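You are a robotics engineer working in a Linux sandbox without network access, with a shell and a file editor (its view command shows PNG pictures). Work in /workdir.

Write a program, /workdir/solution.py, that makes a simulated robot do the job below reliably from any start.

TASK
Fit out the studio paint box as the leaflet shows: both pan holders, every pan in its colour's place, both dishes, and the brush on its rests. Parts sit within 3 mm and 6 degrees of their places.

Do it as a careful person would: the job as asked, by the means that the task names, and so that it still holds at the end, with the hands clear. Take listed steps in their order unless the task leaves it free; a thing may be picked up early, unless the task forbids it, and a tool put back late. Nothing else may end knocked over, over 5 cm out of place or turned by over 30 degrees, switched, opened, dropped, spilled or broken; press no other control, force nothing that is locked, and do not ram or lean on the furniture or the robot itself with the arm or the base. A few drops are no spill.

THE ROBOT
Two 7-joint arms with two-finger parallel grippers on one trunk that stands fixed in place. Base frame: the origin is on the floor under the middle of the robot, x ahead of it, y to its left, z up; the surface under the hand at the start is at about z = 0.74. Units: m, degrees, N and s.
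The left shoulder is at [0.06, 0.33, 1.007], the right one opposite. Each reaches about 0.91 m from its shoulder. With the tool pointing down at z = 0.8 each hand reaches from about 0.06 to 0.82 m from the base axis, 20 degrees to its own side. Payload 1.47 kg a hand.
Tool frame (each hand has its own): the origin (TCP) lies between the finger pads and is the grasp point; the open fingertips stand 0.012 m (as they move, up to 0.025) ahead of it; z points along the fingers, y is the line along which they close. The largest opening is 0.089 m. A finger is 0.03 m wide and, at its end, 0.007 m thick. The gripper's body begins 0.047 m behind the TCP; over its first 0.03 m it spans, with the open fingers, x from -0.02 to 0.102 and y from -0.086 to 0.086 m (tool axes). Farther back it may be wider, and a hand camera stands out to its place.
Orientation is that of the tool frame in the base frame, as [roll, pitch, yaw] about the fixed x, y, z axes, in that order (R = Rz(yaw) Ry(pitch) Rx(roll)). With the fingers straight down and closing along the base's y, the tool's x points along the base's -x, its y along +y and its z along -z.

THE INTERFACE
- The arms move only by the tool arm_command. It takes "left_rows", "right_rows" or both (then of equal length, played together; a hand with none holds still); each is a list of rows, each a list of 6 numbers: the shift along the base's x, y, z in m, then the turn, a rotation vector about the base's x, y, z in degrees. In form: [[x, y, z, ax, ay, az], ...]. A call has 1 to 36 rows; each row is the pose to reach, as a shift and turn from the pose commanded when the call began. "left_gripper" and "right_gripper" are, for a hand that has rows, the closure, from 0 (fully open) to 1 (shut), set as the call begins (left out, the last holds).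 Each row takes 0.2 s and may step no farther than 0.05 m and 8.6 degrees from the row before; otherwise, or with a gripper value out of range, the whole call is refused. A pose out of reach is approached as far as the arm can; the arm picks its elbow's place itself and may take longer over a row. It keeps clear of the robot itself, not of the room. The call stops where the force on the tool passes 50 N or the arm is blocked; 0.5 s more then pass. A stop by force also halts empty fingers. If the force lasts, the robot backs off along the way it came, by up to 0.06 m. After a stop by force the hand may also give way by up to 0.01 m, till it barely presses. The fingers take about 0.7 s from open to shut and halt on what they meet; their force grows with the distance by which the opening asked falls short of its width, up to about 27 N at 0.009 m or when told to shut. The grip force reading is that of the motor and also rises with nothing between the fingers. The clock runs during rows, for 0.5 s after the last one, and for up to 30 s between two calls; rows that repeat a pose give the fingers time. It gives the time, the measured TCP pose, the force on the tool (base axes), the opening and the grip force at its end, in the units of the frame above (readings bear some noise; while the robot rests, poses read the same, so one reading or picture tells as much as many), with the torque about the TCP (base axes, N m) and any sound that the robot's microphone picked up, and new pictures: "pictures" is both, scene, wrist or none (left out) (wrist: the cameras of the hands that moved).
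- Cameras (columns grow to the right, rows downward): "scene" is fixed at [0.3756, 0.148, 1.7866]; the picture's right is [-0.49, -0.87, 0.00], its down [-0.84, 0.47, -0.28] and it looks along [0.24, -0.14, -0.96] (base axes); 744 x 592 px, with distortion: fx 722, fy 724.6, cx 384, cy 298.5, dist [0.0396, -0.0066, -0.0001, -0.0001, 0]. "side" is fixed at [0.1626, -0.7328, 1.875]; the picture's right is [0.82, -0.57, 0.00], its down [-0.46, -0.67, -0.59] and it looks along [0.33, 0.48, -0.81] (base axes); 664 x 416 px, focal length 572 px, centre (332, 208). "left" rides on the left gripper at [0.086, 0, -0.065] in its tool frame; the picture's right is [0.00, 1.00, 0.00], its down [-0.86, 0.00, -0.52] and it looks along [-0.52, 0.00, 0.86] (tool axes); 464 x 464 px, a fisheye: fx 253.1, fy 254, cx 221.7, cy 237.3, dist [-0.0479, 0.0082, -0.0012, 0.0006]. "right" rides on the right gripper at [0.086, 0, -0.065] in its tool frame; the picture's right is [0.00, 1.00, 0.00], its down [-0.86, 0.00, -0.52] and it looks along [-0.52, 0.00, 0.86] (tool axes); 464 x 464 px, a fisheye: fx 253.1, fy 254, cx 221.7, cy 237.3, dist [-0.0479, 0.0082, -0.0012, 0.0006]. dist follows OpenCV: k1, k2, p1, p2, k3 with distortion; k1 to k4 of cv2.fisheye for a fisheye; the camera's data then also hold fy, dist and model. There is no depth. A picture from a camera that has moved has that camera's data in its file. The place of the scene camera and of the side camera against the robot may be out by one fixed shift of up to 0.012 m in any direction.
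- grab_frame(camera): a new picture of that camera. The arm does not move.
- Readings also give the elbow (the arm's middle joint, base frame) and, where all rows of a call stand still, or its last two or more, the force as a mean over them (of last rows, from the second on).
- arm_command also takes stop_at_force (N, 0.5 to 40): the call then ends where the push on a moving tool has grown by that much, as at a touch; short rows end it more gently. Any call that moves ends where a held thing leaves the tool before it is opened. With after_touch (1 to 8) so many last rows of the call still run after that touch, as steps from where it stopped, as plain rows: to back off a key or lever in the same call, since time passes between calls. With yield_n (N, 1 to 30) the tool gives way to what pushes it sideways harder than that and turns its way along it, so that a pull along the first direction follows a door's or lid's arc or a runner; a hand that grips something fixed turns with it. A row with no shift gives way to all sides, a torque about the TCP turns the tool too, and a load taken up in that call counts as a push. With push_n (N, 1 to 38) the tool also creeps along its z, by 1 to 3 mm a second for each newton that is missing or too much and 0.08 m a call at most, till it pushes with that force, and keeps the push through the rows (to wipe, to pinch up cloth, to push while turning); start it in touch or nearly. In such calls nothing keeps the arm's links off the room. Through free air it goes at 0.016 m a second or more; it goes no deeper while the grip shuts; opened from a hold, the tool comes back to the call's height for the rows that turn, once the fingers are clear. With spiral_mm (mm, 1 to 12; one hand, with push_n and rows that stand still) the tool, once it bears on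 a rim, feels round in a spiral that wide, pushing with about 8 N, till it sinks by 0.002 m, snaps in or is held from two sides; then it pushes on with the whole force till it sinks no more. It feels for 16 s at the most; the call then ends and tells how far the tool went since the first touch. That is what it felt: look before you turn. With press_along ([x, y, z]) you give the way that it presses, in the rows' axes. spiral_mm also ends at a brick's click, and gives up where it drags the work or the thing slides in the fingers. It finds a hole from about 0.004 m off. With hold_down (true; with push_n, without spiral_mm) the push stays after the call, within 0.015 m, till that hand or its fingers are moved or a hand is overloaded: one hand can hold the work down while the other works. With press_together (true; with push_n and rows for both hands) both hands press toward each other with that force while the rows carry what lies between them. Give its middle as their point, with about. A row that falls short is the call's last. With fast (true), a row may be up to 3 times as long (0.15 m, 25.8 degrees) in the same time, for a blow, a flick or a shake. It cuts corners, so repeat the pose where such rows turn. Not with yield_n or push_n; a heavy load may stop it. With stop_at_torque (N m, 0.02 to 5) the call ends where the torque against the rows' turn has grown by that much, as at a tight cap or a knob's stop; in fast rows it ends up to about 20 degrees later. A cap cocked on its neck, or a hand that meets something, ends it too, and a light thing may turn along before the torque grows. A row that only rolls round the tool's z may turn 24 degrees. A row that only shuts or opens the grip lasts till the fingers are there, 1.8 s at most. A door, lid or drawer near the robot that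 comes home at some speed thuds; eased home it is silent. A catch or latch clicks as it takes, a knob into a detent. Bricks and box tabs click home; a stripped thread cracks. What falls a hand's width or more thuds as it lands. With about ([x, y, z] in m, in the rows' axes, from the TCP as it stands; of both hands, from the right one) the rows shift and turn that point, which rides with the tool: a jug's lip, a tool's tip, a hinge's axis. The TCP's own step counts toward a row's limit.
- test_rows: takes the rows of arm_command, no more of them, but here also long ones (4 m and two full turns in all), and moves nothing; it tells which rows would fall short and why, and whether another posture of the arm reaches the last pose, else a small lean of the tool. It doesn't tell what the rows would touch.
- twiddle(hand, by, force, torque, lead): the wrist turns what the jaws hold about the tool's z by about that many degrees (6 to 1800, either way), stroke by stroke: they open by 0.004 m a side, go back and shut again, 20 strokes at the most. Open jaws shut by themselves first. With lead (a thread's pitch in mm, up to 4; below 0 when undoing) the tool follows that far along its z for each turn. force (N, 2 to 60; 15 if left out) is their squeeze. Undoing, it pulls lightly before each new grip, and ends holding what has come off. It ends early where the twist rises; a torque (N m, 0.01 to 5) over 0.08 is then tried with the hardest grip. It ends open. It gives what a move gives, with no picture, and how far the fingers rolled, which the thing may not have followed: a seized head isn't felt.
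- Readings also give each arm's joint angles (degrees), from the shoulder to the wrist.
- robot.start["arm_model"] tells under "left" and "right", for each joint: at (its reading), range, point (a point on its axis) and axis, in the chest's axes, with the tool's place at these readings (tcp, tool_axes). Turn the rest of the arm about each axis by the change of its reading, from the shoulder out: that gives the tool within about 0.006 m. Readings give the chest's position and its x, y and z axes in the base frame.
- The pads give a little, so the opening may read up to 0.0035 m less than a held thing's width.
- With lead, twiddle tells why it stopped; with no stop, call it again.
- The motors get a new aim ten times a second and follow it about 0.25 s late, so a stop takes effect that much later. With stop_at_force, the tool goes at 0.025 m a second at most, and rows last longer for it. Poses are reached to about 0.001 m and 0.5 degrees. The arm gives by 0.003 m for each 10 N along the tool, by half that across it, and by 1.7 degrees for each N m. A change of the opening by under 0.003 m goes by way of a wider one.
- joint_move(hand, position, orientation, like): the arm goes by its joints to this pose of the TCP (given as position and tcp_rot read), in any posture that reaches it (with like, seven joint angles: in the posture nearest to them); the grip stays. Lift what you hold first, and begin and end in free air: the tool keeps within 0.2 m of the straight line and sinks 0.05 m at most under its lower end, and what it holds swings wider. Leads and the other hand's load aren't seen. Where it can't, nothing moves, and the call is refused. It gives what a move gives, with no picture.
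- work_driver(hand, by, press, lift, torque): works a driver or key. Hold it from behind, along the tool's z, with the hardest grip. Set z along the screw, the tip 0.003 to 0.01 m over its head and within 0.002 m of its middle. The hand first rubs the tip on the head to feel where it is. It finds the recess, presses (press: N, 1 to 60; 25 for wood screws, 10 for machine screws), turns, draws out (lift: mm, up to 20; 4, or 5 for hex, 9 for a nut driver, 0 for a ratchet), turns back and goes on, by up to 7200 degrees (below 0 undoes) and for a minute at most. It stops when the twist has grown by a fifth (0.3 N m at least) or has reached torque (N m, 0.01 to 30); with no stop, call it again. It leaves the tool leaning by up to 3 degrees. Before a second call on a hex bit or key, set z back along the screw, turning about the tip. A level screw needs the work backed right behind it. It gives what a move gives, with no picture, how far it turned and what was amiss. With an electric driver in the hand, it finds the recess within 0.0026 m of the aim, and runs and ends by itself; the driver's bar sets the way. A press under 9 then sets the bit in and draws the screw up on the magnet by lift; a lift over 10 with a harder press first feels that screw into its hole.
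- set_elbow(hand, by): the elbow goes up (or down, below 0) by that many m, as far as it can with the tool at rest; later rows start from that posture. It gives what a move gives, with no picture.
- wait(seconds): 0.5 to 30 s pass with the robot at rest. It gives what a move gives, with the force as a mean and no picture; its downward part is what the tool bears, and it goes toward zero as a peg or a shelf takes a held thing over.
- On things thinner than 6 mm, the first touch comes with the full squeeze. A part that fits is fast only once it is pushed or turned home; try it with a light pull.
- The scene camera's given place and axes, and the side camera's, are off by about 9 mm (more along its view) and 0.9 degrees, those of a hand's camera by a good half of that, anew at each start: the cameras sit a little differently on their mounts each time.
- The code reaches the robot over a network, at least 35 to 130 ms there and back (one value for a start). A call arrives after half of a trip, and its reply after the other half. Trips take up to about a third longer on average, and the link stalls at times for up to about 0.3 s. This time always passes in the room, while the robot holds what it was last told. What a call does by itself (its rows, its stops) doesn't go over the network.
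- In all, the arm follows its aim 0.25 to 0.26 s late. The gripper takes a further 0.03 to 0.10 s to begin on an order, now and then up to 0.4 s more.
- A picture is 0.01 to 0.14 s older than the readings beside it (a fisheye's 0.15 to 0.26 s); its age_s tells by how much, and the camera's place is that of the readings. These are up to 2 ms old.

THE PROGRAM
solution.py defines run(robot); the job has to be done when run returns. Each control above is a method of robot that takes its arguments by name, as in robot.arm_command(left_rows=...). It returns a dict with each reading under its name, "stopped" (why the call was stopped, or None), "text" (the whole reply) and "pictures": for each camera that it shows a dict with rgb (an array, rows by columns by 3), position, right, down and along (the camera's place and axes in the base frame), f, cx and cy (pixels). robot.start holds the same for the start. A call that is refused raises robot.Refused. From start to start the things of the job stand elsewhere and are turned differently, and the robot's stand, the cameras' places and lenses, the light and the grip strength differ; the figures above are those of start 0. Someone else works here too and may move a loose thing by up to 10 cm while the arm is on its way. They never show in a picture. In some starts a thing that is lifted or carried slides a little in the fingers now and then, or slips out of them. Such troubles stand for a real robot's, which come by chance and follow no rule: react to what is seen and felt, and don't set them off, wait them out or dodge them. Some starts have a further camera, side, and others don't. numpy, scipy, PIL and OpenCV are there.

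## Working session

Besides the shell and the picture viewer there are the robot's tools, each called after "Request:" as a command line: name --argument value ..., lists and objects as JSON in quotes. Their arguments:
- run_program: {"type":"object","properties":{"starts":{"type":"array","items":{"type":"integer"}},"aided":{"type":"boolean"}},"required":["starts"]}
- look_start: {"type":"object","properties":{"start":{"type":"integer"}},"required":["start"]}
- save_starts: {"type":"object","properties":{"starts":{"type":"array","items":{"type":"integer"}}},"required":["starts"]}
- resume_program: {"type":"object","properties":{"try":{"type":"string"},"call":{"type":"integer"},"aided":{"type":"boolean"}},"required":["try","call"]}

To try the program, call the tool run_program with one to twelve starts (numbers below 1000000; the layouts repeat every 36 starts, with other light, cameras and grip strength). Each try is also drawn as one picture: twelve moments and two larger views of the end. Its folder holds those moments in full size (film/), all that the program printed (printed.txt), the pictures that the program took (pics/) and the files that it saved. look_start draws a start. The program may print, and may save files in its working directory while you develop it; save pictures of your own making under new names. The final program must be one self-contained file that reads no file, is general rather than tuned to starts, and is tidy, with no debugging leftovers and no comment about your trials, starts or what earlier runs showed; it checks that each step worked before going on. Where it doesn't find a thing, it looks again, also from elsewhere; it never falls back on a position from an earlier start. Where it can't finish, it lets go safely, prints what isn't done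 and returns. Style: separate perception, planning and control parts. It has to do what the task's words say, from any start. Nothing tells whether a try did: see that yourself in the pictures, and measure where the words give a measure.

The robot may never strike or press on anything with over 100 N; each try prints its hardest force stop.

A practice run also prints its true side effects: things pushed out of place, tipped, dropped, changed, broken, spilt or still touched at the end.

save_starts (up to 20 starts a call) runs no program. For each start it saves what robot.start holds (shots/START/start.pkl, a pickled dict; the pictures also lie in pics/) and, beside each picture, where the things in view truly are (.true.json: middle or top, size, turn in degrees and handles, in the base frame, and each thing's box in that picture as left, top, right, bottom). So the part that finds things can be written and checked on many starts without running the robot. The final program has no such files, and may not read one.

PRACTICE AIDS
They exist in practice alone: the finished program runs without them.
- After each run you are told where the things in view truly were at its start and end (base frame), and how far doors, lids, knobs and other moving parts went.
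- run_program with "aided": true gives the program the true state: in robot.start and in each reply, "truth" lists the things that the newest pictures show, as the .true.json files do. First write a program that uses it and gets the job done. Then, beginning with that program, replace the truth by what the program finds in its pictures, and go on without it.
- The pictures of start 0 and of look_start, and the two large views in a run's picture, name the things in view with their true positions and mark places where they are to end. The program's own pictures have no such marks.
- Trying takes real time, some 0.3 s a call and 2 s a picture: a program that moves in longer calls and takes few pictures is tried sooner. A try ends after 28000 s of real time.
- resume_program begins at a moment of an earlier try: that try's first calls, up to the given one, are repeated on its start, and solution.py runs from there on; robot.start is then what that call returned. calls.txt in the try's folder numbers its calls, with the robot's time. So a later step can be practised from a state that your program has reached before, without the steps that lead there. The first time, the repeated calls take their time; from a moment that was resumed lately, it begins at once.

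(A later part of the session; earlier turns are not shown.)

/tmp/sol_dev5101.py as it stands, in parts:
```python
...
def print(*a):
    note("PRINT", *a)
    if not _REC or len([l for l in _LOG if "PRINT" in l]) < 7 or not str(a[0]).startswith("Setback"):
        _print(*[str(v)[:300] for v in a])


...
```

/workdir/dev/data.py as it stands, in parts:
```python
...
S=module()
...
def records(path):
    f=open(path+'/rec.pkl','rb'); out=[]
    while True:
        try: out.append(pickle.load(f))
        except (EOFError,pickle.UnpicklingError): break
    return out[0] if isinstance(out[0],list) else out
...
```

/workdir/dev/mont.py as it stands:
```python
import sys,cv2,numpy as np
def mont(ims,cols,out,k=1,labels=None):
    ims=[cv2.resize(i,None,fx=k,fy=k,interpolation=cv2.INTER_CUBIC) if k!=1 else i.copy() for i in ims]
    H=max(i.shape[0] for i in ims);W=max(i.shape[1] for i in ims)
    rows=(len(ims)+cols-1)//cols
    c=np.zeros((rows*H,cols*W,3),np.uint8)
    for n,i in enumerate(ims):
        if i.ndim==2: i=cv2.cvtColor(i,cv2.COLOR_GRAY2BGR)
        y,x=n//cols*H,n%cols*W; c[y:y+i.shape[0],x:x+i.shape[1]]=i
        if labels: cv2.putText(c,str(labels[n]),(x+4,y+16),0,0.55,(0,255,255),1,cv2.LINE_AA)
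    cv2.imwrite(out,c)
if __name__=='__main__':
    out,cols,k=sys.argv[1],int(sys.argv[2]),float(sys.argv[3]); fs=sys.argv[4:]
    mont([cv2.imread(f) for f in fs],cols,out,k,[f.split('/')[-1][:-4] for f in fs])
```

```bash
cd /workdir && cat src/50_job.py; cat dev/hook.py dev/build.sh dev/ed.py dev/lg.sh
```

```text
# ----------------------------------------------------------------------------------------------
# The job
# ----------------------------------------------------------------------------------------------

class Job:
    """Works through the leaflet's steps, looking before and after each move."""

    ROUGH_TABLE = 0.74
    MOST_SETBACKS = 14
    MOST_TRIES = 7
    OVERVIEW = [(x, y, slant) for x, slant, ys in ((0.41, 16, (0.5, 0.3, 0.1)), (0.6, 6, (0.1, 0.3, 0.5)),
                                                   (0.79, -6, (0.5, 0.3, 0.1))) for y in ys]
    WIDER_VIEW = [(x, y, slant) for x, slant, ys in ((0.33, 16, (0.6, 0.2, 0.0)), (0.51, 11, (0.0, 0.2, 0.4, 0.6)),
                                                     (0.7, 0, (0.6, 0.4, 0.2, 0.0)), (0.86, -10, (0.2, 0.4))) for y in ys]
    ALL_ROUND = ((0, 31), (70, 11), (105, -4), (0, -9), (-70, 11), (-105, -4))
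    PECKS = ((0, 0), (0, 0), (0.8, 0), (-0.8, 0), (0, 0.7), (0, -0.7), (1.6, 0), (-1.6, 0),
             (1, 1), (-1, -1), (1, -1), (-1, 1), (2.6, 0), (-2.6, 0), (3.7, 0), (-3.7, 0))

    def __init__(self, robot):
        self.arms = {side: Arm(robot, side) for side in SIDES}
        self.scene, self.busy, self.load = None, None, None
        self.tries = Counter()

    # Getting about

    def _rest(self, arm):
        sign = np.sign(arm.reach.shoulder[1])
        return tool_pose([0.33, 0.48 * sign, self.ROUGH_TABLE + 0.24], 180 + 20 * sign)

    def _planner(self, without=None):
        reaches = {side: arm.reach for side, arm in self.arms.items()}
        if not self.scene:
            return Planner(reaches, ground(self.ROUGH_TABLE))
        return Planner(reaches, self.scene.floors(), self.scene.obstacles(without))

    def _go(self, arm, goal, opening=None, look=False, lift=0.0):
        """Take a hand to a pose by a free route, first straight up by `lift`; the other arm makes way."""
        if self.busy not in (None, arm):
            self.park()
        self.busy = arm
        load = padded_hand(min(arm.opening, opening or 1), max(arm.opening, opening or 0))
        if self.load:
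            load = Solids.join([load, self.load.solids])
        start = above(arm.tool, lift)
        path = self._planner().route(arm.side, start, goal, load)
        if path is None:
            raise Trouble(f"the {arm.side} arm has no free route")
        return arm.follow(path, opening, look)

    def park(self):
        if self.busy:
            self._go(self.busy, self._rest(self.busy))
            self.busy = None

    # Looking

    def _views(self, arm, wishes):
        """Pictures from the viewpoints nearest to these (target, azimuth, slant, distance)."""
        planner = self._planner()
        views = [planner.viewpoint(arm.side, arm.camera.mount, *wish) for wish in wishes]
        return [self._go(arm, tool, OPENINGS[-2], look=True) for tool, cost in views if np.isfinite(cost)]

    def _overview(self, spots, turn=0):
        pictures = []
        for arm in sorted(self.arms.values(), key=lambda arm: arm is not self.busy):
            sign = np.sign(arm.reach.shoulder[1])
            targets = [(np.array([x, y * sign, self.ROUGH_TABLE]), slant) for x, y, slant in spots]
            pictures += self._views(arm, [(target, arm.reach.bearing(target) + turn * sign, slant, 0.24)
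                                          for target, slant in targets])
        return pictures

    def _close_ups(self, part):
        """Pictures of a part from three sides, by the arm that gets there best; a pan on edge is seen front and back."""
        planner, point = self._planner(), part.position

        def wishes(arm):
            bearing, slant, turns = arm.reach.bearing(point), 26, np.array([-110, 0, 110])
            if abs(lean_of(part.frame) - 90) < 35:
                front = wrap(np.degrees(np.arctan2(part.frame[1, 2], part.frame[0, 2])) - bearing, 180)
                slant, turns = 40, front - np.copysign([0, 90, 180], front)
            return [(point, bearing + turn, slant, 0.16) for turn in turns]

        def effort(arm):
            costs = [min(planner.viewpoint(arm.side, arm.camera.mount, *wish)[1], 10) for wish in wishes(arm)]
            return sum(costs) + 1.5 * (arm is not self.busy) + max(-point[1] * np.sign(arm.reach.shoulder[1]), 0) / 0.1

        arm = min(self.arms.values(), key=effort)
        return self._views(arm, wishes(arm))

    def get_to_know(self):
        """Find the box, fit the cameras' mounts on it, read the leaflet and find all the rest."""
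        for arm in self.arms.values():
            arm.swing(self._rest(arm))
        cameras, pictures = [arm.camera for arm in self.arms.values()], []
        for spots in (self.OVERVIEW, self.WIDER_VIEW):
            pictures += self._overview(spots)
            for camera in cameras:
                balance_colours(camera, pictures)
            box, close = find_box(pictures, self.ROUGH_TABLE), []
            if not box:
                continue
            for arm in sorted(self.arms.values(), key=lambda arm: arm is not self.busy):
                bearing = arm.reach.bearing(box.position)
                close += self._views(arm, [(box.position, bearing + turn, slant, 0.19) for turn, slant in self.ALL_ROUND])
            calibrate(cameras, pictures + close, box)
            leaflet = find_leaflet(pictures + close, box.position[2] - BOX.size[2])
            if leaflet and box.quality > 0.5:
                self.scene = Scene(box, leaflet, read_leaflet(pictures + close, leaflet))
                return self.scene.update(pictures + close)
        raise Trouble("the box or the leaflet is nowhere to be seen")

    def survey(self, thorough=False):
        pictures = self._overview(self.OVERVIEW) + (self._overview(self.WIDER_VIEW, 60) if thorough else [])
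        self.scene.update(pictures, thorough)
        note("scene", self.scene)

    def inspect(self, part, place=None):
        """Look at a part closely: does it sit in its place, or else how does it lie?"""
        pictures = self._close_ups(part)
        near = place and np.linalg.norm(part.position - origin(self.scene.target(place))) < 8 * MM
        if not (near and self.scene.confirm(part, place, pictures)):
            self.scene.match_again(part, pictures)

    # Handling

    def _pick(self, arm, move):
        part, name = move.part, move.part.shape.name
        picture = self._go(arm, above(part.frame @ move.pick), move.grips.opening, look=True)
        if not self.scene.track(part, picture):
            raise Trouble(f"the {name} is not where it was seen")
        tool = part.frame @ move.pick
        if arm.lower(tool) and (origin(arm.tool) - origin(tool))[2] > 1.5 * MM:
            raise Trouble(f"the hand met something on its way down to the {name}")
        arm.set_opening(0.0)
        self.scene.parts.remove(part)
        self.load = Thing(part.shape, squared(inverse(arm.tool) @ part.frame, move.hold))
        note("held", self.load.frame @ move.hold, arm.opening / MM)
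        self._check_hold(arm, move)

    def _check_hold(self, arm, move):
        grips = move.grips
        least, most = (grips.width, grips.width + 2.5 * MM) if grips.square else (min(move.part.shape.size[:2]), grips.opening)
        if not least - 3.5 * MM < arm.opening < most:
            raise Trouble(f"the fingers do not hold the {move.part.shape.name} as they should")

    def _insert(self, arm, move):
        """Bring the held part into its place; where it lands on the rim, try again a little aside. True once it is home."""
        place = move.place

        def home():
            return self.scene.target(place) @ move.goal @ inverse(self.load.frame)

        picture = self._go(arm, above(home()), look=True, lift=HOVER)
        self._check_hold(arm, move)
        if not self.scene.track(self.scene.base_of(place), picture, self.load.solids.at(arm.tool)):
            raise Trouble("the box is not where it was seen")
        clear, height = (10 if place.shape is BRUSH else 7) * MM, 0.0
        for along, across in self.PECKS:
            tool = nudge(home(), home()[:3, :2] @ [along, across] * [MM, MM, 0])
            if not arm.lower(above(tool, max(clear, height + 2.5 * MM))):
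                arm.lower(above(tool, -2 * MM), step=2 * MM)
            height = (origin(arm.tool) - origin(tool))[2]
            note("insert", along, across, inverse(home()) @ arm.tool)
            if height < 1.8 * MM:
                return True
            if height > clear + 5 * MM:
                raise Trouble(f"the {place.name} met something above its place")
        return False

    def _set_down(self, arm, tool):
        self._go(arm, above(tool), lift=HOVER)
        arm.lower(above(tool, 4 * MM)) or arm.lower(above(tool, -7 * MM), step=3 * MM)

    def _let_go(self, arm, opening):
        """Open the fingers and draw the hand straight up; gives a picture from there."""
        arm.set_opening(opening)
        self.load = None
        return arm.follow([above(arm.tool)], look=True, step=15 * MM)

    def carry(self, move):
        arm, part = self.arms[move.side], move.part
        note("carry", move)
        self._pick(arm, move)
        picked, home = arm.tool, False
        try:
            if move.place:
                home = self._insert(arm, move)
            else:
                self._set_down(arm, move.goal @ inverse(self.load.frame))
        except Trouble:
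            if arm.opening > move.grips.width / 2:
                self._set_down(arm, picked)
            raise
        part.frame, part.inspected = arm.tool @ self.load.frame, False
        picture = self._let_go(arm, move.grips.release)
        self.scene.parts.append(part)
        if not (home and self.scene.confirm(part, move.place, [picture])):
            self.inspect(part, move.place)

    def recover(self):
        """Let go of whatever is between the fingers, and draw the hand up."""
        arm = self.busy
        if arm and self.load:
            arm.set_opening(min(arm.opening + 8 * MM, OPENINGS[-1]))
        self.load = None
        if arm and arm.tool[2, 3] < self.scene.table + 0.1:
            arm.follow([above(arm.tool)], step=15 * MM)

    # Deciding

    def _plan(self, part, place):
        """The next move for a part: into its place, or first onto the open table if that is much safer."""
        planner, target = self._planner(part), self.scene.target(place)
        direct = planner.to_place(part, place, target)
        if direct and (direct.cost < 1.2 or self.tries[place] >= 2):
            return direct
        detour = planner.aside(part, yaw_of(target))
        return direct if direct and (not detour or direct.cost < detour.cost + 1.0) else detour

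    def _clear_away(self, parts):
        """Inspect or move one of these parts; false if none can be moved."""
        for part in parts:
            if self.scene.doubtful(part):
                self.inspect(part)
                return True
            if move := self._planner(part).aside(part, yaw_of(self.scene.box.frame)):
                self.carry(move)
                return True
        return False

    def advance(self, places):
        """Make one look or move toward filling these places."""
        chosen = self.scene.choice()
        wanted = [(place, chosen[place]) for place in places if place in chosen and self.tries[place] < self.MOST_TRIES]
        for place, part in wanted:
            at_place = np.linalg.norm(part.position - origin(self.scene.target(place))) < 8 * MM
            if self.scene.doubtful(part) or at_place and not part.inspected:
                return self.inspect(part, place)
            if self._clear_away(self.scene.blockers(place, part)):
                self.tries[place] += 1
                return
            if move := self._plan(part, place):
                self.tries[place] += 1
                return self.carry(move)
        for part in self.scene.loose():
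            if part not in chosen.values() and not part.inspected and len(wanted) < len(places):
                return self.inspect(part)
        for place, part in wanted:
            self.tries[place] += 1
            if self._clear_away([other for other in self.scene.loose() if other is not part
                                 and other.solids.distances(part.position).min() < 60 * MM]):
                return
        raise Trouble("no way was found to fill: " + ", ".join(place.name for place in places))

    def work(self):
        """Fill the places in the leaflet's order, with a fresh survey after the holders, after trouble and at the end."""
        self.get_to_know()
        note("scene", self.scene)
        setbacks, stale, thorough, surveyed_step = 0, False, False, PLACES[0].step
        while setbacks < self.MOST_SETBACKS:
            try:
                empty = self.scene.empty_places()
                step = empty[0].step if empty else None
                if stale or step != surveyed_step and (surveyed_step == PLACES[0].step or not empty):
                    self.survey(thorough)
                    stale, surveyed_step = False, min((place.step for place in self.scene.empty_places()), default=None)
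                elif not empty:
                    return
                else:
                    self.advance([place for place in empty if place.step == step])
                    thorough = False
            except Trouble as trouble:
                print(f"Setback: {trouble}.")
                setbacks, stale = setbacks + 1, True
                thorough = str(trouble).startswith("no way")
                self.recover()


def run(robot):
    job = Job(robot)
    try:
        job.work()
        job.park()
    except Trouble as trouble:
        print(f"Stopped: {trouble}.")
    empty = job.scene.empty_places() if job.scene else PLACES
    print("Not done: " + ", ".join(place.name for place in empty) if empty else "The paint box is fitted out.")


# ---- dev hook (not part of the final program) ----
import pickle as _pickle, time as _time, traceback as _tb, os as _os

_LOG = []
_REC = None


def _fmt(v):
    if isinstance(v, Thing):
        p = v.position / MM
        return "<%s %.1f,%.1f,%.1f y%.0f l%.0f q%.2f%s>" % (v.shape.name, *p, yaw_of(v.frame), lean_of(v.frame), v.quality, " S" if v.seat else "")
    if isinstance(v, Transfer):
        t = v.part.frame @ v.pick
        return "%s %s -> %s w%.0f/%.0f lean%.0f cost%.2f tip%s" % (v.side, _fmt(v.part), v.place.name if v.place else "aside" + _fmt(v.goal), v.grips.width / MM, v.grips.opening / MM, 180 - lean_of(t), v.cost, np.round(origin(inverse(v.hold)) / MM - [0, 0, tip_reach(v.grips.width) / MM], 1))
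    if isinstance(v, Scene):
        ch = {id(p): k.name for k, p in v.choice().items()}
        return "\n   ".join([""] + ["%s %s" % (ch.get(id(p), "-"), _fmt(p)) for p in v.loose() + v.stands + v.mats + [v.box, v.leaflet]] + ["missing " + str([p.name for p in v.empty_places() if p.name not in ch.values()]) + " clutter %d" % len(v.clutter)])
    if isinstance(v, np.ndarray) and v.shape == (4, 4):
        return "[%.1f %.1f %.1f|%.1f %.1f %.1f]" % (*(origin(v) / MM), *turn_of(v))
    if isinstance(v, (float, np.floating)):
        return "%.2f" % v
    return str(v)


def note(*a):
    if a[0] in ("track", "box"):
        d = nudge(pose(), origin(a[2]) - a[1].position, turn_of(a[2] @ inverse(a[1].frame)))
        a = (a[0], a[1].shape.name, d, a[3])
    line = "%d %s" % (len(_REC.log) - 1 if _REC else 0, " ".join(_fmt(v) for v in a))
    _LOG.append(line)
    if _REC and _REC.live:
        with open("log.txt", "a") as f:
            f.write(line + "\n")


_print = print


def print(*a):
    note("PRINT", *a)
    if not _REC or len([l for l in _LOG if "PRINT" in l]) < 7 or not str(a[0]).startswith("Setback"):
        _print(*[str(v)[:300] for v in a])


class _Recorder:
    def __init__(self, robot, live=True):
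        self._robot, self.Refused, self.start, self.log, self.live = robot, robot.Refused, robot.start, [], live
        self._add("start", {}, robot.start)

    def _add(self, name, kw, reply):
        self.log.append(name)
        if not self.live:
            return
        reply = dict(reply)
        if reply.get("pictures"):
            reply["pictures"] = {k: dict(v, rgb=cv2.imencode(".png", v["rgb"])[1]) for k, v in reply["pictures"].items()}
        with open("rec.pkl", "ab") as f:
            _pickle.dump((name, kw, reply), f)

    def __getattr__(self, name):
        def call(**kw):
            try:
                reply = getattr(self._robot, name)(**kw)
            except self.Refused as e:
                self._add(name, kw, {"refused": str(e)})
                raise
            self._add(name, kw, reply)
            return reply
        return call


_plain_run = run


def run(robot):
    global _REC
    cv2.setNumThreads(1)
    Job.MOST_SETBACKS = 5
    _REC = _Recorder(robot)
    t0, c0 = _time.time(), _time.process_time()
    try:
        _plain_run(_REC)
    except Exception:
        _print(_tb.format_exc()[-900:])
        note(_tb.format_exc())
    _print("calls %d real %.0fs cpu %.0fs" % (len(_REC.log), _time.time() - t0, _time.process_time() - c0))
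#!/bin/sh
cd /workdir; cat src/*.py dev/hook.py > solution.py; python -c "import solution"
def sub(p,a,b):
    p='/workdir/src/'+p; s=open(p).read(); assert s.count(a)==1,(p,a,s.count(a)); open(p,'w').write(s.replace(a,b))
def between(p,a,b,new):
    p='/workdir/src/'+p; s=open(p).read(); assert s.count(a)==1,(p,a,s.count(a)); i=s.index(a); j=s.index(b,i+1) if b else len(s); open(p,'w').write(s[:i]+new+s[j:])
#!/bin/sh
# lg.sh RUN from to : log lines between call numbers, without scenes/pecks
awk -v a=$2 -v b=$3 '/^[0-9]/ && $1>=a && $1<=b' /workdir/runs/$1/log.txt | grep -v "^[0-9]* \(${4:-insert\|paint\|tint\|scene}\)" | cut -c1-170
```

```bash
cd /workdir && cat dev/data.py dev/rp.py dev/aimstat.py dev/forces.py; ls runs; df -h /workdir | tail -1
```

```text
import pickle, glob, json, sys, numpy as np, cv2, importlib.util, os
sys.path.insert(0,'/workdir/dev')
from mont import mont
PATH='/tmp/sol_dev%d.py'%os.getpid()
def module():
    src=''.join(open(f).read() for f in sorted(glob.glob('/workdir/src/*.py'))+['/workdir/dev/hook.py'])
    open(PATH,'w').write(src)
    spec=importlib.util.spec_from_file_location('sol_dev',PATH); m=importlib.util.module_from_spec(spec); sys.modules['sol_dev']=m; spec.loader.exec_module(m); import linecache; linecache.getlines(PATH); return m
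S=module()
def unpack(rep):
    rep=dict(rep)
    if rep.get('pictures'): rep['pictures']={k:dict(v,rgb=cv2.imdecode(v['rgb'],1)) for k,v in rep['pictures'].items()}
    return rep
def tool(rep,h):
    T=S.pose(rep[h+'_position']); T[:3,:3]=S.Rotation.from_euler('xyz',rep[h+'_tcp_rot'],degrees=True).as_matrix(); return T
def records(path):
    f=open(path+'/rec.pkl','rb'); out=[]
    while True:
        try: out.append(pickle.load(f))
        except (EOFError,pickle.UnpicklingError): break
    return out[0] if isinstance(out[0],list) else out
def load(path):
    log=records(path); st=unpack(log[0][2])
    cams={h:S.Camera(st['pictures'][h],tool(st,h)) for h in S.SIDES}; P=[]
    for n,(name,kw,rep) in enumerate(log[1:]):
        for h,p in (unpack(rep).get('pictures') or {}).items():
            if h in cams and h+'_position' in rep:
                P.append(S.Picture(cams[h],p['rgb'],tool(rep,h),rep[h+'_gripper_width'])); P[-1].call=n+1; P[-1].side=h
    return cams,P,log
def surveydir(i): return sorted(glob.glob(f'/workdir/data/start{i}'))[-1]
def truth(i):
    T={}
    for f in glob.glob(f'/workdir/shots/{i}/pics/*.true.json'):
        for t in json.load(open(f))['things']: T[t['name']]=t
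    return T
def bgr(a,gain=1): return np.clip(a*gain,0,255).astype(np.uint8)[:,:,::-1].copy()
from data import *
import time
def replay(path,n0=30):
    cams,P,log=load(path); first=P[:n0]
    for c in cams.values(): S.balance_colours(c,first[:18])
    box=S.find_box(first[:18],.74); S.calibrate(list(cams.values()),first,box)
    return cams,P,box,{p.call:p for p in P}
def crop(p,c,r=24,k=4,gain=150):
    u=p.project(c[None])[0]; M=np.array([[k,0,r*k-k*u[0]],[0,k,r*k-k*u[1]]],np.float32)
    return cv2.warpAffine(bgr(p.image*gain),M,(2*r*k,2*r*k),flags=cv2.INTER_CUBIC),M
def overlay(im,M,p,edges,frame,col=(0,0,255)):
    px,clear=S.draw_edges(edges,frame[None],p)
    for a,b in px[0][clear[0]]:
        cv2.line(im,tuple(np.round((M@np.r_[a,1])*16).astype(int)),tuple(np.round((M@np.r_[b,1])*16).astype(int)),col,1,cv2.LINE_AA,4)
F=S._fmt
def delta(a,b): return F(S.nudge(S.pose(),S.origin(a)-S.origin(b),S.turn_of(a@S.inverse(b))))
from data import *
np.set_printoptions(precision=2,suppress=True,linewidth=200)
for run in sys.argv[1:]:
    log=records('/workdir/runs/'+run); cmd={}; E=[]
    for n,(name,kw,r) in enumerate(log):
        if n==0 or 'refused' in r: continue
        h=kw.get('hand') or [s for s in S.SIDES if s+'_rows' in kw][0]
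        T=tool(r,h); kind='free'
        if h+'_rows' not in kw: cmd[h]=T; continue
        rows=np.array([[0]*6]+kw[h+'_rows'])
        if not r['stopped']: cmd[h]=S.nudge(cmd[h],rows[-1,:3],rows[-1,3:])
        elif 'line' in r['stopped']:
            k=int(r['stopped'].split()[3]); a,b=rows[k-1],rows[k]; d=b[:3]-a[:3]
            t=np.clip((S.origin(T)-S.origin(cmd[h])-a[:3])@d/(d@d+1e-12),-9,1); row=a+t*(b-a); cmd[h]=S.nudge(cmd[h],row[:3],(a+np.clip(t,0,1)*(b-a))[3:]); kind='stop'
        else: cmd[h]=T; continue
        L=np.linalg.norm(rows[-1,:3])
        if kind=='free': kind='look' if kw.get('pictures')=='wrist' and L>.05 else 'down' if kw.get('stop_at_force') and L>.02 else 'other'
        E.append((n,h,kind,np.r_[(S.origin(T)-S.origin(cmd[h]))*1e3,S.turn_of(T@S.inverse(cmd[h]))]))
    print('##',run)
    for kind in ('look','down','stop'):
        X=np.array([e[3] for e in E if e[2]==kind and e[1]=='left']); print(kind,len(X),'mean',X.mean(0),'sd',X.std(0))
    A=np.array([np.r_[a[3][:3],b[3][:3]] for a,b in zip(E,E[1:]) if a[2]=='look' and b[2]=='down' and a[1]==b[1]]); print('hover->down: sd of down',A[:,3:].std(0),'sd of diff',(A[:,3:]-A[:,:3]).std(0))
    X=np.array([e[3][:3] for e in E if e[1]=='left']); print('by tenth',[np.round(x.mean(0),1).tolist() for x in np.array_split(X,6)])
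from data import *
run,a,b=sys.argv[1],int(sys.argv[2]),int(sys.argv[3])
log=records(glob.glob('/workdir/runs/'+run)[0])
for n in range(a,b+1):
    name,kw,rep=log[n]
    h='left' if 'left_rows' in kw or kw.get('hand')=='left' else 'right'
    if 'refused' in rep: print(n,name,rep); continue
    rows=kw.get(h+'_rows',[[0]*6])
    print(n,name[:3],h[0],len(rows),np.round(np.array(rows[-1])*[1e3,1e3,1e3,1,1,1],1),'g%.2f'%kw.get(h+'_gripper',-1),'p',np.round(np.array(rep[h+'_position'])*1e3,1),'r',rep[h+'_tcp_rot'],'F',rep[h+'_ft_force'],'M',rep[h+'_moment'],'w%.1f'%(rep[h+'_gripper_width']*1e3),'t%.0f'%rep['time_s'],(rep['stopped'] or '')[:int(sys.argv[4]) if len(sys.argv)>4 else 60])
003_start19
004_start0
005_start1
006_start3
007_start14
007_start21
007_start8
008_start0
008_start11
008_start16
008_start19
008_start22
008_start26
008_start29
008_start3
008_start4
008_start6
008_start7
008_start9
009_start3
010_start3
011_start1
011_start13
011_start14
011_start2
011_start21
011_start3
011_start5
011_start9
012_start21
013_start21
/dev/vda        252G  3.9G   78G   5% /
```

```bash
cd /workdir && cat > dev/stops.py <<'E'
from data import *
import re, collections
C=collections.Counter(); ex={}
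for run in sorted(glob.glob('/workdir/runs/01[1-9]*')):
    for n,(name,kw,r) in enumerate(records(run)):
        s=r.get('stopped') or r.get('refused')
        if s:
            k=re.sub(r'[-\d.]+','#',s); C[k]+=1; ex[k]=(run[-12:],n,s)
for k,c in C.most_common(): print(c,ex[k])
E
cd dev && python stops.py; python forces.py 013_start21 0 40 100 | cut -c1-230 | head -42
```

```text
Traceback (most recent call last):
  File "/workdir/dev/stops.py", line 5, in <module>
    for n,(name,kw,r) in enumerate(records(run)):
                                   ~~~~~~~^^^^^
  File "/workdir/dev/data.py", line 17, in records
    f=open(path+'/rec.pkl','rb'); out=[]
FileNotFoundError: [Errno 2] No such file or directory: '/workdir/runs/012_start21/rec.pkl'
Traceback (most recent call last):
  File "/workdir/dev/forces.py", line 3, in <module>
    log=records(glob.glob('/workdir/runs/'+run)[0])
  File "/workdir/dev/data.py", line 17, in records
    f=open(path+'/rec.pkl','rb'); out=[]
FileNotFoundError: [Errno 2] No such file or directory: '/workdir/runs/013_start21/rec.pkl'
```

```bash
cd /workdir/dev && cat > joints.py <<'E'
from data import *
run=sys.argv[1]; log=records(glob.glob('/workdir/runs/'+run)[0]); step=int(sys.argv[2])
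for h in S.SIDES:
    print(h,[int(r[h+'_joint angles'][2]) for n,(name,kw,r) in enumerate(log) if (h+'_rows' in kw or kw.get('hand')==h) and h+'_joint angles' in r and kw.get('pictures')=='wrist'][::step])
E
for r in 011_start21 011_start2 011_start9; do python joints.py $r 2; done; cat ../runs/013_start21/printed.txt | tail -30
```

```text
left [-15, 12, -1, -7, 0, 0, 10, 28, -4, 12, 13, 3, 15, 16, 5, 17, 17, 6, 18, 18, 7, 18, 18, 1, 16, 20, 8, 17, -2, 5, 15, 38, 28, 36, 42, 33, 33, 21, 31, 48, 36, 45, 32, 18, 6, 4, 13, -6, 0, 7, -20, 11, 7, -40, -28, 2, -15, -117, -119, -50, -54, -67, -44, -32, -3, -8, 0, -18, -11]
right [-16, 11, -2, -8, 1, 21, 10, -8, -36, -36, -54, -35, -47, -24, -41, -35, -27, -26, -27, -26, -34, -42, -33, -26, -19, -42, -26, -22, 5, 21, -2, 23, 22, -8, 21, 22, 13, 16, 34, 21, -10, 11, 38, -15, 15, 31, 25, 19, 2, 9, 24, 30, 18, 28, 7, 15]
left [-15, 12, -1, -7, 2, 3, 14, 32, 0, 14, 0, 2, 14, 1, -13, -4, -22, -14, -23, -45, -21, -33, -33, -25, -12, -18, -13, -25, -61, -51, -77, -48, -39, -34, -67, -67, -93, -126, -123, -53, -63, -73, -48, -22, -54, -142, -122, -135, -139, -126, -104, -99, -89, -78, -69, -70, -66, -64, -98, -132, -127, -125]
right [-16, 11, -2, -8, 1, 16, 18, 8, -20, -12, -35, -22, -19, -20, -18, -41, -14, -31, -30, -20, -28, -29, -74, -48, -51, -49, -49, -45, -49, -50, -56, -52, -53, -31, -53, -48, -42, -28, -66, -58, -37, -23, -7, -18, -30, -26, -47, -30, -43, -18, -31, -31, -23, -28, -31, -39, -39, -56, -37, -51, -29, -41, -38, -29, -18, -19, -37, -39, -32, -28, -37, -10, -27, -28, -18]
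left [-15, 11, -2, -8, 1, 3, 12, 28, -3, 9, 2, 9, -27, -49, -41, -17, -50, -61, -99, -96, -112, -83, -42, -45, -45, -31, -22, -56, -115, -119, -130, -140, -86, -87, -92]
right [-17, 10, -3, -8, 1, 16, 15, 11, -9, -6, -6, -17, -8, -32, -18, 16, -9, 0, -19, -12, -3, -38, -25, -31, -11, -25, -31, -11, -25, -31, -11, -27, -31, -10, -27, -31, -10, -25, -31, -10]
 wiggle 0.8 [0.2 0.2 1.2] [180.0, 0.1, -89.8] [0.1, 2.7, 2.2] [0.01, 0.04, -0.04] t161.7 
   box ([0.571, 0.001, 0.755], -90.0) ([0.626, 0.0, 0.766], -90.0, 0)
above (1.2, 0) 1 [2.4 0.8 6.2] [180.0, 0.1, -89.7] [-0.7, -0.4, -0.6] [-0.01, -0.02, -0.05] t163.7 
 touch [2.2 0.8 5.2] [180.0, 0.1, -89.8] [-0.4, -0.2, -0.9] [-0.05, 0.0, 0.0] t164.8 
 wiggle 0.8 [2.3 0.3 4.7] [180.0, -0.2, -89.8] [-1.3, -0.5, 1.4] [0.13, -0.05, 0.08] t168.7 
 wiggle 1.5 [2.2 1.  4.5] [180.0, -0.2, -90.1] [-1.4, 1.4, -0.1] [-0.01, 0.01, -0.04] t172.5 
 wiggle 2.2 [2.7 1.  4.6] [179.7, -0.2, -89.6] [0.3, 0.8, 0.7] [-0.02, 0.02, 0.02] t176.2 
   box ([0.57, 0.001, 0.755], -90.0) ([0.629, 0.001, 0.769], -90.0, 0)
above (0, 1.4) 1 [0.  2.7 5.7] [179.8, -0.2, -89.7] [1.1, -0.1, -0.6] [0.0, -0.01, 0.02] t178.2 
 touch [0.1 2.7 4.7] [179.8, -0.2, -89.7] [0.0, -1.0, 0.0] [0.02, -0.01, -0.01] t179.4 
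 wiggle 0.8 [-0.5  2.   1.5] [179.8, 0.0, -89.9] [-1.1, -0.6, -0.2] [0.01, -0.02, 0.04] t183.2 
 wiggle 1.5 [-0.3  1.9  1.3] [179.9, -0.1, -89.9] [-0.7, -0.3, 0.4] [0.01, -0.01, 0.02] t186.9 
 wiggle 2.2 [-0.7  1.6  1.4] [179.8, -0.3, -89.9] [-0.5, -1.2, -0.2] [-0.03, 0.02, 0.08] t190.7 
   box ([0.569, 0.001, 0.755], -90.0) ([0.626, 0.002, 0.766], -90.0, 0)
above (-1.3, -1) 1 [-3.  -0.5  5.5] [179.8, -0.2, -89.9] [0.0, 0.2, 0.1] [0.02, 0.0, -0.03] t192.7 
 touch [-2.8 -0.5  4.7] [179.8, -0.2, -89.9] [-0.1, 0.7, -0.8] [-0.04, 0.04, -0.02] t193.8 
 wiggle 0.8 [-3.7 -0.6  4.9] [179.8, -0.2, -89.7] [0.6, -0.3, 0.4] [-0.01, -0.01, 0.0] t197.6 
 wiggle 1.5 [-2.7 -0.9  4.5] [179.8, -0.3, -89.7] [0.5, 1.1, -0.6] [0.01, 0.04, 0.0] t201.3 
 wiggle 2.2 [-2.9 -0.8  4.5] [179.8, -0.2, -89.8] [0.2, -0.2, -0.4] [-0.02, 0.01, 0.03] t205.1 
   box ([0.569, 0.001, 0.755], -90.0) ([0.623, 0.0, 0.769], -90.0, 0)
above (1.2, 0) 3.5 [-0.2  1.   4.4] [179.7, -0.1, -89.9] [-1.7, 0.3, -0.7] [0.04, 0.07, -0.01] t207.1 
 touch [-0.4  0.9  1.3] [179.9, -0.3, -89.9] [-1.0, 0.1, 0.9] [-0.03, -0.03, -0.03] t208.3 
 wiggle 0.8 [-0.3  1.   1.2] [180.0, 0.0, -89.7] [-0.9, 0.0, 4.0] [0.04, 0.02, 0.01] t212.0 
   box ([0.57, 0.001, 0.755], -90.0) ([0.626, 0.001, 0.766], -90.0, 0)
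above (0, 1.4) 3.5 [0.7 3.1 5.8] [179.9, 0.0, -89.8] [-0.5, 0.4, -0.2] [0.0, 0.0, 0.0] t214.0 
 touch [1.4 2.7 4.7] [-179.9, -0.1, -89.8] [0.1, 0.6, 4.1] [0.05, -0.01, -0.01] t215.2 
 wiggle 0.8 [0.  3.3 3. ] [179.8, 0.3, -89.8] [-1.6, 1.7, 2.5] [0.33, 0.06, 0.0] t218.9 
 wiggle 1.5 [-0.9  1.8  2.7] [179.9, 0.2, -89.8] [-0.3, -0.6, 1.3] [0.32, -0.01, 0.08] t222.7 
 wiggle 2.2 [-0.4  1.9  2.6] [179.9, 0.2, -89.7] [0.1, -1.1, 3.7] [0.35, 0.0, 0.1] t226.5 
   box ([0.57, 0.001, 0.755], -90.0) ([0.626, 0.002, 0.767], -90.0, 1)
```

```bash
cd /workdir && tail -45 solution.py; cd dev; sed -i 's/01\[1-9\]\*/011*/' stops.py; python stops.py; cat ../runs/013_start21/printed.txt | head -24 | cut -c1-150
```

```text
import numpy as np
def run(robot):
    rng=np.random.default_rng(0)
    home=np.array([626.1,-0.1,781.1])/1e3
    st={'p':np.array(robot.start['left_position']),'r':robot.start}
    def cmd(rows,**k):
        r=robot.arm_command(left_rows=np.array(rows,float).tolist(),**k); st['p']=np.array(r['left_position']); st['r']=r; return r
    def show(tag):
        r=st['r']; print(tag,np.round((st['p']-home)*1e3,1),r['left_tcp_rot'],r['left_ft_force'],r['left_moment'],'t%.1f'%r['time_s'],(r['stopped'] or '')[:40])
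    def box():
        r=robot.grab_frame(camera='left')
        t={x['name']:x for x in r.get('truth',[])}
        b=t.get('studio paint box'); h=t.get('full pan holder')
        print('   box',b and (b['centre'],b['yaw']),h and (h['centre'],h['yaw'],h['tilt']))
        return b
    
    for n,(off,push) in enumerate([((1.2,0),2),((0,1.4),2),((-1.3,-1),2),((1.2,0),1),((0,1.4),1),((-1.3,-1),1),((1.2,0),3.5),((0,1.4),3.5)]):
        b=box(); c=np.array(b['centre'])[:2]+[0.056,0] if n else home[:2]
        goal=np.r_[c+np.array(off)/1e3,home[2]+.006]
        d=np.r_[0,0,goal[2]+.003-st['p'][2],0,0,0]; cmd([d,d])
        d=np.r_[goal-st['p'],0,0,0]; cmd([d,d]); show('above %s %s'%(off,push))
        cmd([[0]*6]*3,push_n=push); show(' touch')
        for amp in (0.8,1.5,2.2):
            t=np.arange(1,17)/16
            rows=np.c_[amp*1e-3*np.sin(2*np.pi*2*t),amp*1e-3*np.sin(2*np.pi*t),0*t,0*t,0*t,0.35*np.sin(2*np.pi*3*t)]
            cmd(rows,push_n=push); show(' wiggle %.1f'%amp)
            if st['p'][2]-home[2]<.0012: break
    box()
432 ('s/011_start9', 484, "stopped in row 6 (left hand): the force on the tool changed by as much as was asked; the commanded pose now lies on the row's line, as far along as the tool got")
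159 ('s/011_start9', 472, "stopped in row 4 (right hand): the force on the tool changed by as much as was asked; the commanded pose now lies on the row's line, as far along as the tool got")
1 ('s/011_start2', 102, 'stopped in row 14 (left hand): the held thing left the tool; the commanded pose is now the measured one')
1 ('s/011_start5', 176, 'stopped in row 14 (right hand): the held thing left the tool; the commanded pose is now the measured one')
   box ([0.57, 0.0, 0.755], -90.0) ([0.624, 0.0, 0.77], -90.0, 1)
above (1.2, 0) 2 [1.3 0.  6.3] [180.0, -0.2, -89.8] [0.7, -0.1, -0.8] [0.01, 0.0, -0.02] t131.5 
 touch [ 1.4 -0.5  4.5] [-179.9, -0.2, -89.9] [-0.9, 0.8, 2.4] [0.09, -0.03, 0.0] t132.7 
 wiggle 0.8 [ 1.  -0.5  4.5] [-179.9, -0.2, -90.0] [-1.0, 2.7, 0.3] [0.02, 0.0, 0.03] t136.6 
 wiggle 1.5 [ 0.6 -0.9  1.2] [-180.0, 0.1, -89.8] [-1.1, 1.7, 1.2] [0.02, -0.07, 0.0] t140.3 
   box ([0.571, 0.0, 0.755], -90.0) ([0.627, 0.0, 0.766], -90.0, 1)
above (0, 1.4) 2 [1.8 2.1 6.4] [179.9, 0.1, -89.8] [0.5, 0.6, -0.1] [0.0, 0.02, -0.02] t142.3 
 touch [1.6 1.7 4.6] [-180.0, -0.1, -89.8] [-0.4, -1.3, 3.1] [0.04, 0.05, -0.01] t143.5 
 wiggle 0.8 [0.9 2.  4.5] [179.9, 0.1, -90.0] [-1.5, -0.5, 0.3] [0.07, 0.05, 0.04] t147.2 
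 wiggle 1.5 [0.9 1.6 4.1] [180.0, 0.2, -89.7] [-0.5, -0.5, 1.6] [0.24, 0.04, 0.05] t151.0 
 wiggle 2.2 [0.6 0.6 1.4] [180.0, -0.3, -89.8] [-0.4, -2.8, 1.0] [-0.06, 0.01, 0.04] t154.8 
   box ([0.571, 0.0, 0.755], -90.0) ([0.627, 0.001, 0.766], -90.0, 0)
above (-1.3, -1) 2 [0.1 0.2 5.5] [-179.9, -0.1, -89.8] [-0.2, -0.1, -0.3] [0.02, 0.04, -0.02] t156.8 
 touch [0.3 0.2 4.9] [-180.0, -0.3, -89.8] [-1.2, -0.6, 2.6] [0.01, 0.07, -0.06] t157.9 
 wiggle 0.8 [0.2 0.2 1.2] [180.0, 0.1, -89.8] [0.1, 2.7, 2.2] [0.01, 0.04, -0.04] t161.7 
   box ([0.571, 0.001, 0.755], -90.0) ([0.626, 0.0, 0.766], -90.0, 0)
above (1.2, 0) 1 [2.4 0.8 6.2] [180.0, 0.1, -89.7] [-0.7, -0.4, -0.6] [-0.01, -0.02, -0.05] t163.7 
 touch [2.2 0.8 5.2] [180.0, 0.1, -89.8] [-0.4, -0.2, -0.9] [-0.05, 0.0, 0.0] t164.8 
 wiggle 0.8 [2.3 0.3 4.7] [180.0, -0.2, -89.8] [-1.3, -0.5, 1.4] [0.13, -0.05, 0.08] t168.7 
 wiggle 1.5 [2.2 1.  4.5] [180.0, -0.2, -90.1] [-1.4, 1.4, -0.1] [-0.01, 0.01, -0.04] t172.5 
 wiggle 2.2 [2.7 1.  4.6] [179.7, -0.2, -89.6] [0.3, 0.8, 0.7] [-0.02, 0.02, 0.02] t176.2 
   box ([0.57, 0.001, 0.755], -90.0) ([0.629, 0.001, 0.769], -90.0, 0)
above (0, 1.4) 1 [0.  2.7 5.7] [179.8, -0.2, -89.7] [1.1, -0.1, -0.6] [0.0, -0.01, 0.02] t178.2 
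 touch [0.1 2.7 4.7] [179.8, -0.2, -89.7] [0.0, -1.0, 0.0] [0.02, -0.01, -0.01] t179.4 
```

```bash
cd /workdir && for r in 011_start13 011_start14; do grep -n "half pan holder" runs/$r/log.txt | head -8 | cut -c1-200; sh dev/lg.sh $r 40 75 | head -14; done
```

```text
3:   half pan holder <half pan holder 789.8,212.0,763.1 y90 l0 q0.71>
41:58 again <half pan holder 789.8,212.0,763.1 y90 l0 q0.71> <half pan holder 789.8,212.0,763.4 y90 l0 q0.74>
42:58 carry left <half pan holder 789.8,212.0,763.4 y90 l0 q0.74> -> aside[370.0 0.0 744.5|-0.0 -0.0 -90.7] w27/42 lean8 cost2.25 tip[-0. -0.  0.]
43:59 track half pan holder [0.0 0.1 0.0|0.0 0.0 0.1] 0.83
45:61 PRINT Setback: the fingers do not hold the half pan holder as they should.
75:   missing ['half pan holder'] clutter 187
76:86 PRINT Setback: no way was found to fill: half pan holder.
106:   missing ['half pan holder'] clutter 189
40 held [0.6 0.0 0.9|0.0 -0.1 0.0] 38.00
41 track box [-0.2 0.0 0.0|0.0 0.0 -0.0] 0.93
55 confirm full pan holder True 1 [-0.0 -0.8 0.0|0.0 0.0 0.0] 0.94
58 again <half pan holder 789.8,212.0,763.1 y90 l0 q0.71> <half pan holder 789.8,212.0,763.4 y90 l0 q0.74>
58 carry left <half pan holder 789.8,212.0,763.4 y90 l0 q0.74> -> aside[370.0 0.0 744.5|-0.0 -0.0 -90.7] w27/42 lean8 cost2.25 tip[-0. -0.  0.]
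59 track half pan holder [0.0 0.1 0.0|0.0 0.0 0.1] 0.83
61 held [1.8 0.0 2.4|0.0 -0.2 -0.0] 0.10
61 PRINT Setback: the fingers do not hold the half pan holder as they should.
67 PRINT Setback: the left hand stopped short: out of reach.
3:   half pan holder <half pan holder 789.7,212.4,763.2 y90 l0 q0.72>
37:50 again <half pan holder 789.7,212.4,763.2 y90 l0 q0.72> <half pan holder 789.8,212.5,762.8 y90 l0 q0.75>
38:50 carry left <half pan holder 789.8,212.5,762.8 y90 l0 q0.75> -> aside[340.0 -30.0 744.3|0.0 0.0 10.7] w27/42 lean8 cost2.26 tip[-0. -0.  0.]
39:51 track half pan holder [-0.3 -0.8 0.0|0.0 0.0 0.0] 0.85
41:53 PRINT Setback: the fingers do not hold the half pan holder as they should.
70:   missing ['half pan holder'] clutter 207
71:74 PRINT Setback: no way was found to fill: half pan holder.
107:   missing ['half pan holder'] clutter 224
40 held [0.7 -0.0 0.8|-0.0 0.2 -0.0] 38.00
41 track box [-0.4 -0.0 0.0|0.0 0.0 -0.2] 0.92
47 confirm full pan holder True 1 [-1.0 0.4 0.0|0.0 0.0 0.2] 0.97
50 again <half pan holder 789.7,212.4,763.2 y90 l0 q0.72> <half pan holder 789.8,212.5,762.8 y90 l0 q0.75>
50 carry left <half pan holder 789.8,212.5,762.8 y90 l0 q0.75> -> aside[340.0 -30.0 744.3|0.0 0.0 10.7] w27/42 lean8 cost2.26 tip[-0. -0.  0.]
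51 track half pan holder [-0.3 -0.8 0.0|0.0 0.0 0.0] 0.85
53 held [-0.4 0.0 3.3|0.0 0.0 -0.0] 0.00
53 PRINT Setback: the fingers do not hold the half pan holder as they should.
74 box box [0.2 0.5 0.0|0.0 0.0 0.3] 0.91
74 confirm full pan holder True 5 [-0.4 0.0 0.9|0.1 0.1 0.0] 0.89
74 PRINT Setback: no way was found to fill: half pan holder.
```

```bash
cd /workdir/dev && python forces.py 011_start13 58 61 | cut -c1-200; python forces.py 011_start14 50 53 | cut -c1-200; python forces.py 011_start14 38 40 | cut -c1-200; grep -h " held " ../runs/011*/log.txt | awk '{print $5}' | sed 's/|.*//' | sort -n | awk '{a[NR]=$1} END{print a[1],a[int(NR*.05)],a[int(NR*.25)],a[int(NR*.5)],a[int(NR*.75)],a[int(NR*.95)],a[NR],NR}'
```

```text
58 arm l 20 [ 40.9 -33.6  32.8 -19.7  14.6 123.5] g0.30 p [788.1 189.4 876.4] r [-179.9, 18.8, 115.6] F [-0.4, 0.2, -0.1] M [0.04, -0.01, 0.01] w62.0 t157 
59 arm l 7 [ -1.2  22.4 -44.4  20.4  -3.6 -24.4] g0.53 p [785.1 213.7 832.8] r [172.0, 0.2, 90.0] F [0.0, -0.6, -0.7] M [-0.01, -0.02, -0.01] w41.9 t160 
60 arm l 7 [  1.2  -1.6 -44.5   0.2  -0.   -0.1] g-1.00 p [787.4 210.9 788. ] r [172.1, -0.1, 89.7] F [0.1, 0.1, -0.3] M [0.01, 0.0, -0.04] w41.9 t162 
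61 arm l 1 [ 0.  0.  0. -0. -0. -0.] g1.00 p [788.3 210.3 791. ] r [171.9, -0.2, 89.7] F [0.6, -0.7, 4.3] M [0.03, 0.0, -0.01] w0.1 t164 
50 arm l 20 [ 35.3 -13.5  29.6 -19.7  14.6 123.5] g0.30 p [788.6 201.2 875.9] r [179.6, 19.0, 115.8] F [0.6, -0.8, -0.4] M [0.0, 0.0, -0.02] w62.0 t149 
51 arm l 7 [ -2.9  10.8 -45.1  20.4  -3.5 -24.4] g0.53 p [786.7 212.9 830.9] r [172.0, 0.0, 89.7] F [1.2, 0.6, -0.5] M [0.01, -0.02, 0.02] w41.7 t152 
52 arm l 6 [ -0.3  -0.9 -43.   -0.   -0.    0.1] g-1.00 p [785.8 212.1 788.2] r [172.0, 0.0, 89.7] F [0.7, -0.1, -0.5] M [-0.02, -0.01, -0.01] w41.7 t154 
53 arm l 1 [ 0.  0.  0. -0. -0. -0.] g1.00 p [786.7 212.1 791.1] r [171.8, 0.0, 89.7] F [-0.7, 0.6, 2.6] M [0.02, 0.03, 0.01] w0.0 t155 
38 arm l 28 [ -5.6  14.1 -29.5  -1.2  13.3 169.4] g0.41 p [728.1 212.5 830.2] r [-179.9, 0.2, -90.1] F [0.4, 0.4, 0.1] M [0.02, 0.01, 0.0] w52.1 t118 
39 arm l 6 [  0.3   0.5 -43.   -0.    0.    0.1] g-1.00 p [728.6 213.5 788. ] r [-179.9, 0.2, -90.1] F [0.4, -0.4, -0.9] M [0.0, -0.03, 0.0] w52.1 t120 
40 arm l 1 [ 0.  0.  0. -0.  0.  0.] g1.00 p [728.6 213.4 787.8] r [-179.9, 0.2, -90.1] F [0.3, 0.0, 0.5] M [0.0, 0.04, 0.0] w38.0 t121 
-1.2 -0.9 -0.3 0.0 0.3 0.9 3.3 133
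```

```bash
cd /workdir/dev && cat short.py; python short.py 011 2>&1 | cut -c1-220 | head -50
```

```text
from data import *
import re
np.set_printoptions(precision=1,suppress=True,linewidth=200)
for d in sorted(glob.glob('/workdir/runs/%s_*'%sys.argv[1])):
    ns=[int(l.split()[0]) for l in open(d+'/log.txt') if 'out of reach' in l and l[0].isdigit()]
    if not ns: continue
    log=records(d)
    class R: start=unpack(log[0][2])
    job=S.Job(R)
    for n in ns:
        name,kw,r=log[n]; h=[s for s in S.SIDES if s+'_rows' in kw][0]
        P=[x for x in log[:n] if h+'_position' in x[2]][-1][2]; row=np.array(kw[h+'_rows'][-1]); G=S.nudge(tool(P,h),row[:3],row[3:]); T=tool(r,h)
        print(d[-7:],n,h[0],S._fmt(G),'err',(S.origin(T)-S.origin(G))*1e3,'slack',job.arms[h].reach.slack(G),r[h+'_joint angles'],r['text'].split('chest axes')[1].split('\n',1)[-1][:200].replace('\n',' | '))
_start1 477 l [142.5 -357.8 835.0|23.1 169.4 -1.9] err [90.2 94.9  4.9] slack [ 2.1 10.2  4.   1.1  4.3] [49.1, 40.5, 36.5, 89.5, -38.7, 60.3, -66.5] : [[1.0, -0.0001, 0.0], [0.0001, 1.0, 0.0], [0.0, 0.0, 1.0]]
_start1 545 l [142.6 -356.1 834.6|22.9 169.5 -1.8] err [ 28.7 128.5  19.2] slack [ 2.2 10.1  4.   1.1  4.3] [36.6, 35.7, 52.8, 103.5, -42.3, 57.7, -67.4] : [[1.0, 0.0, 0.0], [0.0, 1.0, 0.0], [0.0, 0.0, 1.0]]
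start13 67 l [558.1 122.3 900.7|173.4 -35.4 16.7] err [5.9 2.7 0.7] slack [13.6  5.9  2.1  4.6  3.9] [26.0, 11.1, -4.1, 117.9, 1.7, 40.2, -2.4] : [[1.0, 0.0, 0.0], [0.0, 1.0, 0.0], [0.0, 0.0, 1.0]]
start13 113 l [687.9 535.7 896.0|-126.3 -111.5 -17.8] err [ 5.3 -2.8  3.1] slack [4.4 9.3 3.8 2.  4.1] [3.8, 40.0, -24.6, 77.7, 1.1, 58.9, 67.9] : [[1.0, 0.0, 0.0], [0.0, 1.0, 0.0], [0.0, 0.0, 1.0]]
start14 123 l [128.3 -349.0 839.9|23.4 169.3 -1.9] err [ 28.9 123.7  22.3] slack [2.7 9.9 3.9 1.1 4.3] [66.7, 23.3, 17.4, 106.2, -18.1, 49.9, -82.0] : [[1.0, 0.0, 0.0], [0.0, 1.0, 0.0], [0.0, 0.0, 1.0]]
start14 191 l [129.4 -347.4 841.5|23.2 169.5 -1.7] err [ 36.4 151.3  27. ] slack [2.8 9.9 3.9 1.1 4.3] [65.9, 17.8, 16.1, 112.7, -15.7, 48.4, -79.4] : [[1.0, 0.0, 0.0], [0.0, 1.0, 0.0], [0.0, 0.0, 1.0]]
_start2 386 l [102.4 -374.6 846.8|5.6 170.9 -0.4] err [128.2 128.2   5.8] slack [ 0.5 10.8  4.9  1.5  4.3] [109.6, 40.2, -41.9, 91.3, 17.2, 58.5, -77.8] : [[1.0, 0.0, 0.0], [0.0, 1.0, 0.0], [0.0, 0.0, 1.0]]
_start3 592 r [90.3 359.4 838.3|-173.5 37.6 13.4] err [ 78.5 -73.1   3.3] slack [ 2.2 10.1  4.   1.1  4.3] [73.3, 37.6, 6.5, 85.3, 2.0, 57.2, 102.5] : [[1.0, 0.0, 0.0], [0.0, 1.0, 0.0], [0.0, 0.0, 1.0]]
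_start3 659 r [93.0 360.7 839.3|-173.9 37.3 13.8] err [  45.1 -163.    27.1] slack [ 2.  10.2  4.1  1.1  4.3] [56.4, 19.1, 24.6, 112.5, -1.0, 48.4, 87.0] : [[1.0, 0.0, 0.0], [0.0, 1.0, 0.0], [0.0, 0.0, 1.0]]
_start5 1259 l [100.7 -386.7 854.3|27.3 163.9 -3.5] err [ 44.1 160.6  24.7] slack [ 0.8 10.7  4.4  1.2  4.1] [104.7, 21.1, -22.2, 108.2, -3.1, 47.5, -88.0] : [[1.0, 0.0, 0.0], [0.0, 1.0, 0.0], [0.0, 0.0, 1.0]]
_start5 1325 r [58.5 392.1 847.4|-173.0 32.4 21.2] err [ 105.9 -100.6    4.8] slack [ 0.5 10.8  4.5  1.2  4.1] [-81.5, -41.7, 150.8, 81.6, 31.0, 64.8, 83.5] : [[1.0, 0.0001, 0.0], [-0.0001, 1.0, 0.0], [0.0, 0.0, 1.0]]
_start9 486 l [464.8 -109.8 833.4|-112.2 140.6 -0.0] err [  0.3   1.3 -14.5] slack [7.5 8.2 3.2 2.8 4.4] [175.3, -78.7, -92.0, 89.9, -78.8, 88.0, -18.1] : [[1.0, 0.0, -0.0001], [0.0, 1.0, 0.0], [0.0001, 0.0, 1.0]]
_start9 487 l [465.1 -108.6 861.9|-112.1 140.7 -0.0] err [  0.8   0.9 -13. ] slack [7.2 8.3 3.5 2.8 4.4] [175.6, -77.5, -89.0, 88.4, -77.4, 91.5, -18.1] : [[1.0, 0.0, 0.0], [0.0, 1.0, 0.0], [0.0, 0.0, 1.0]]
```

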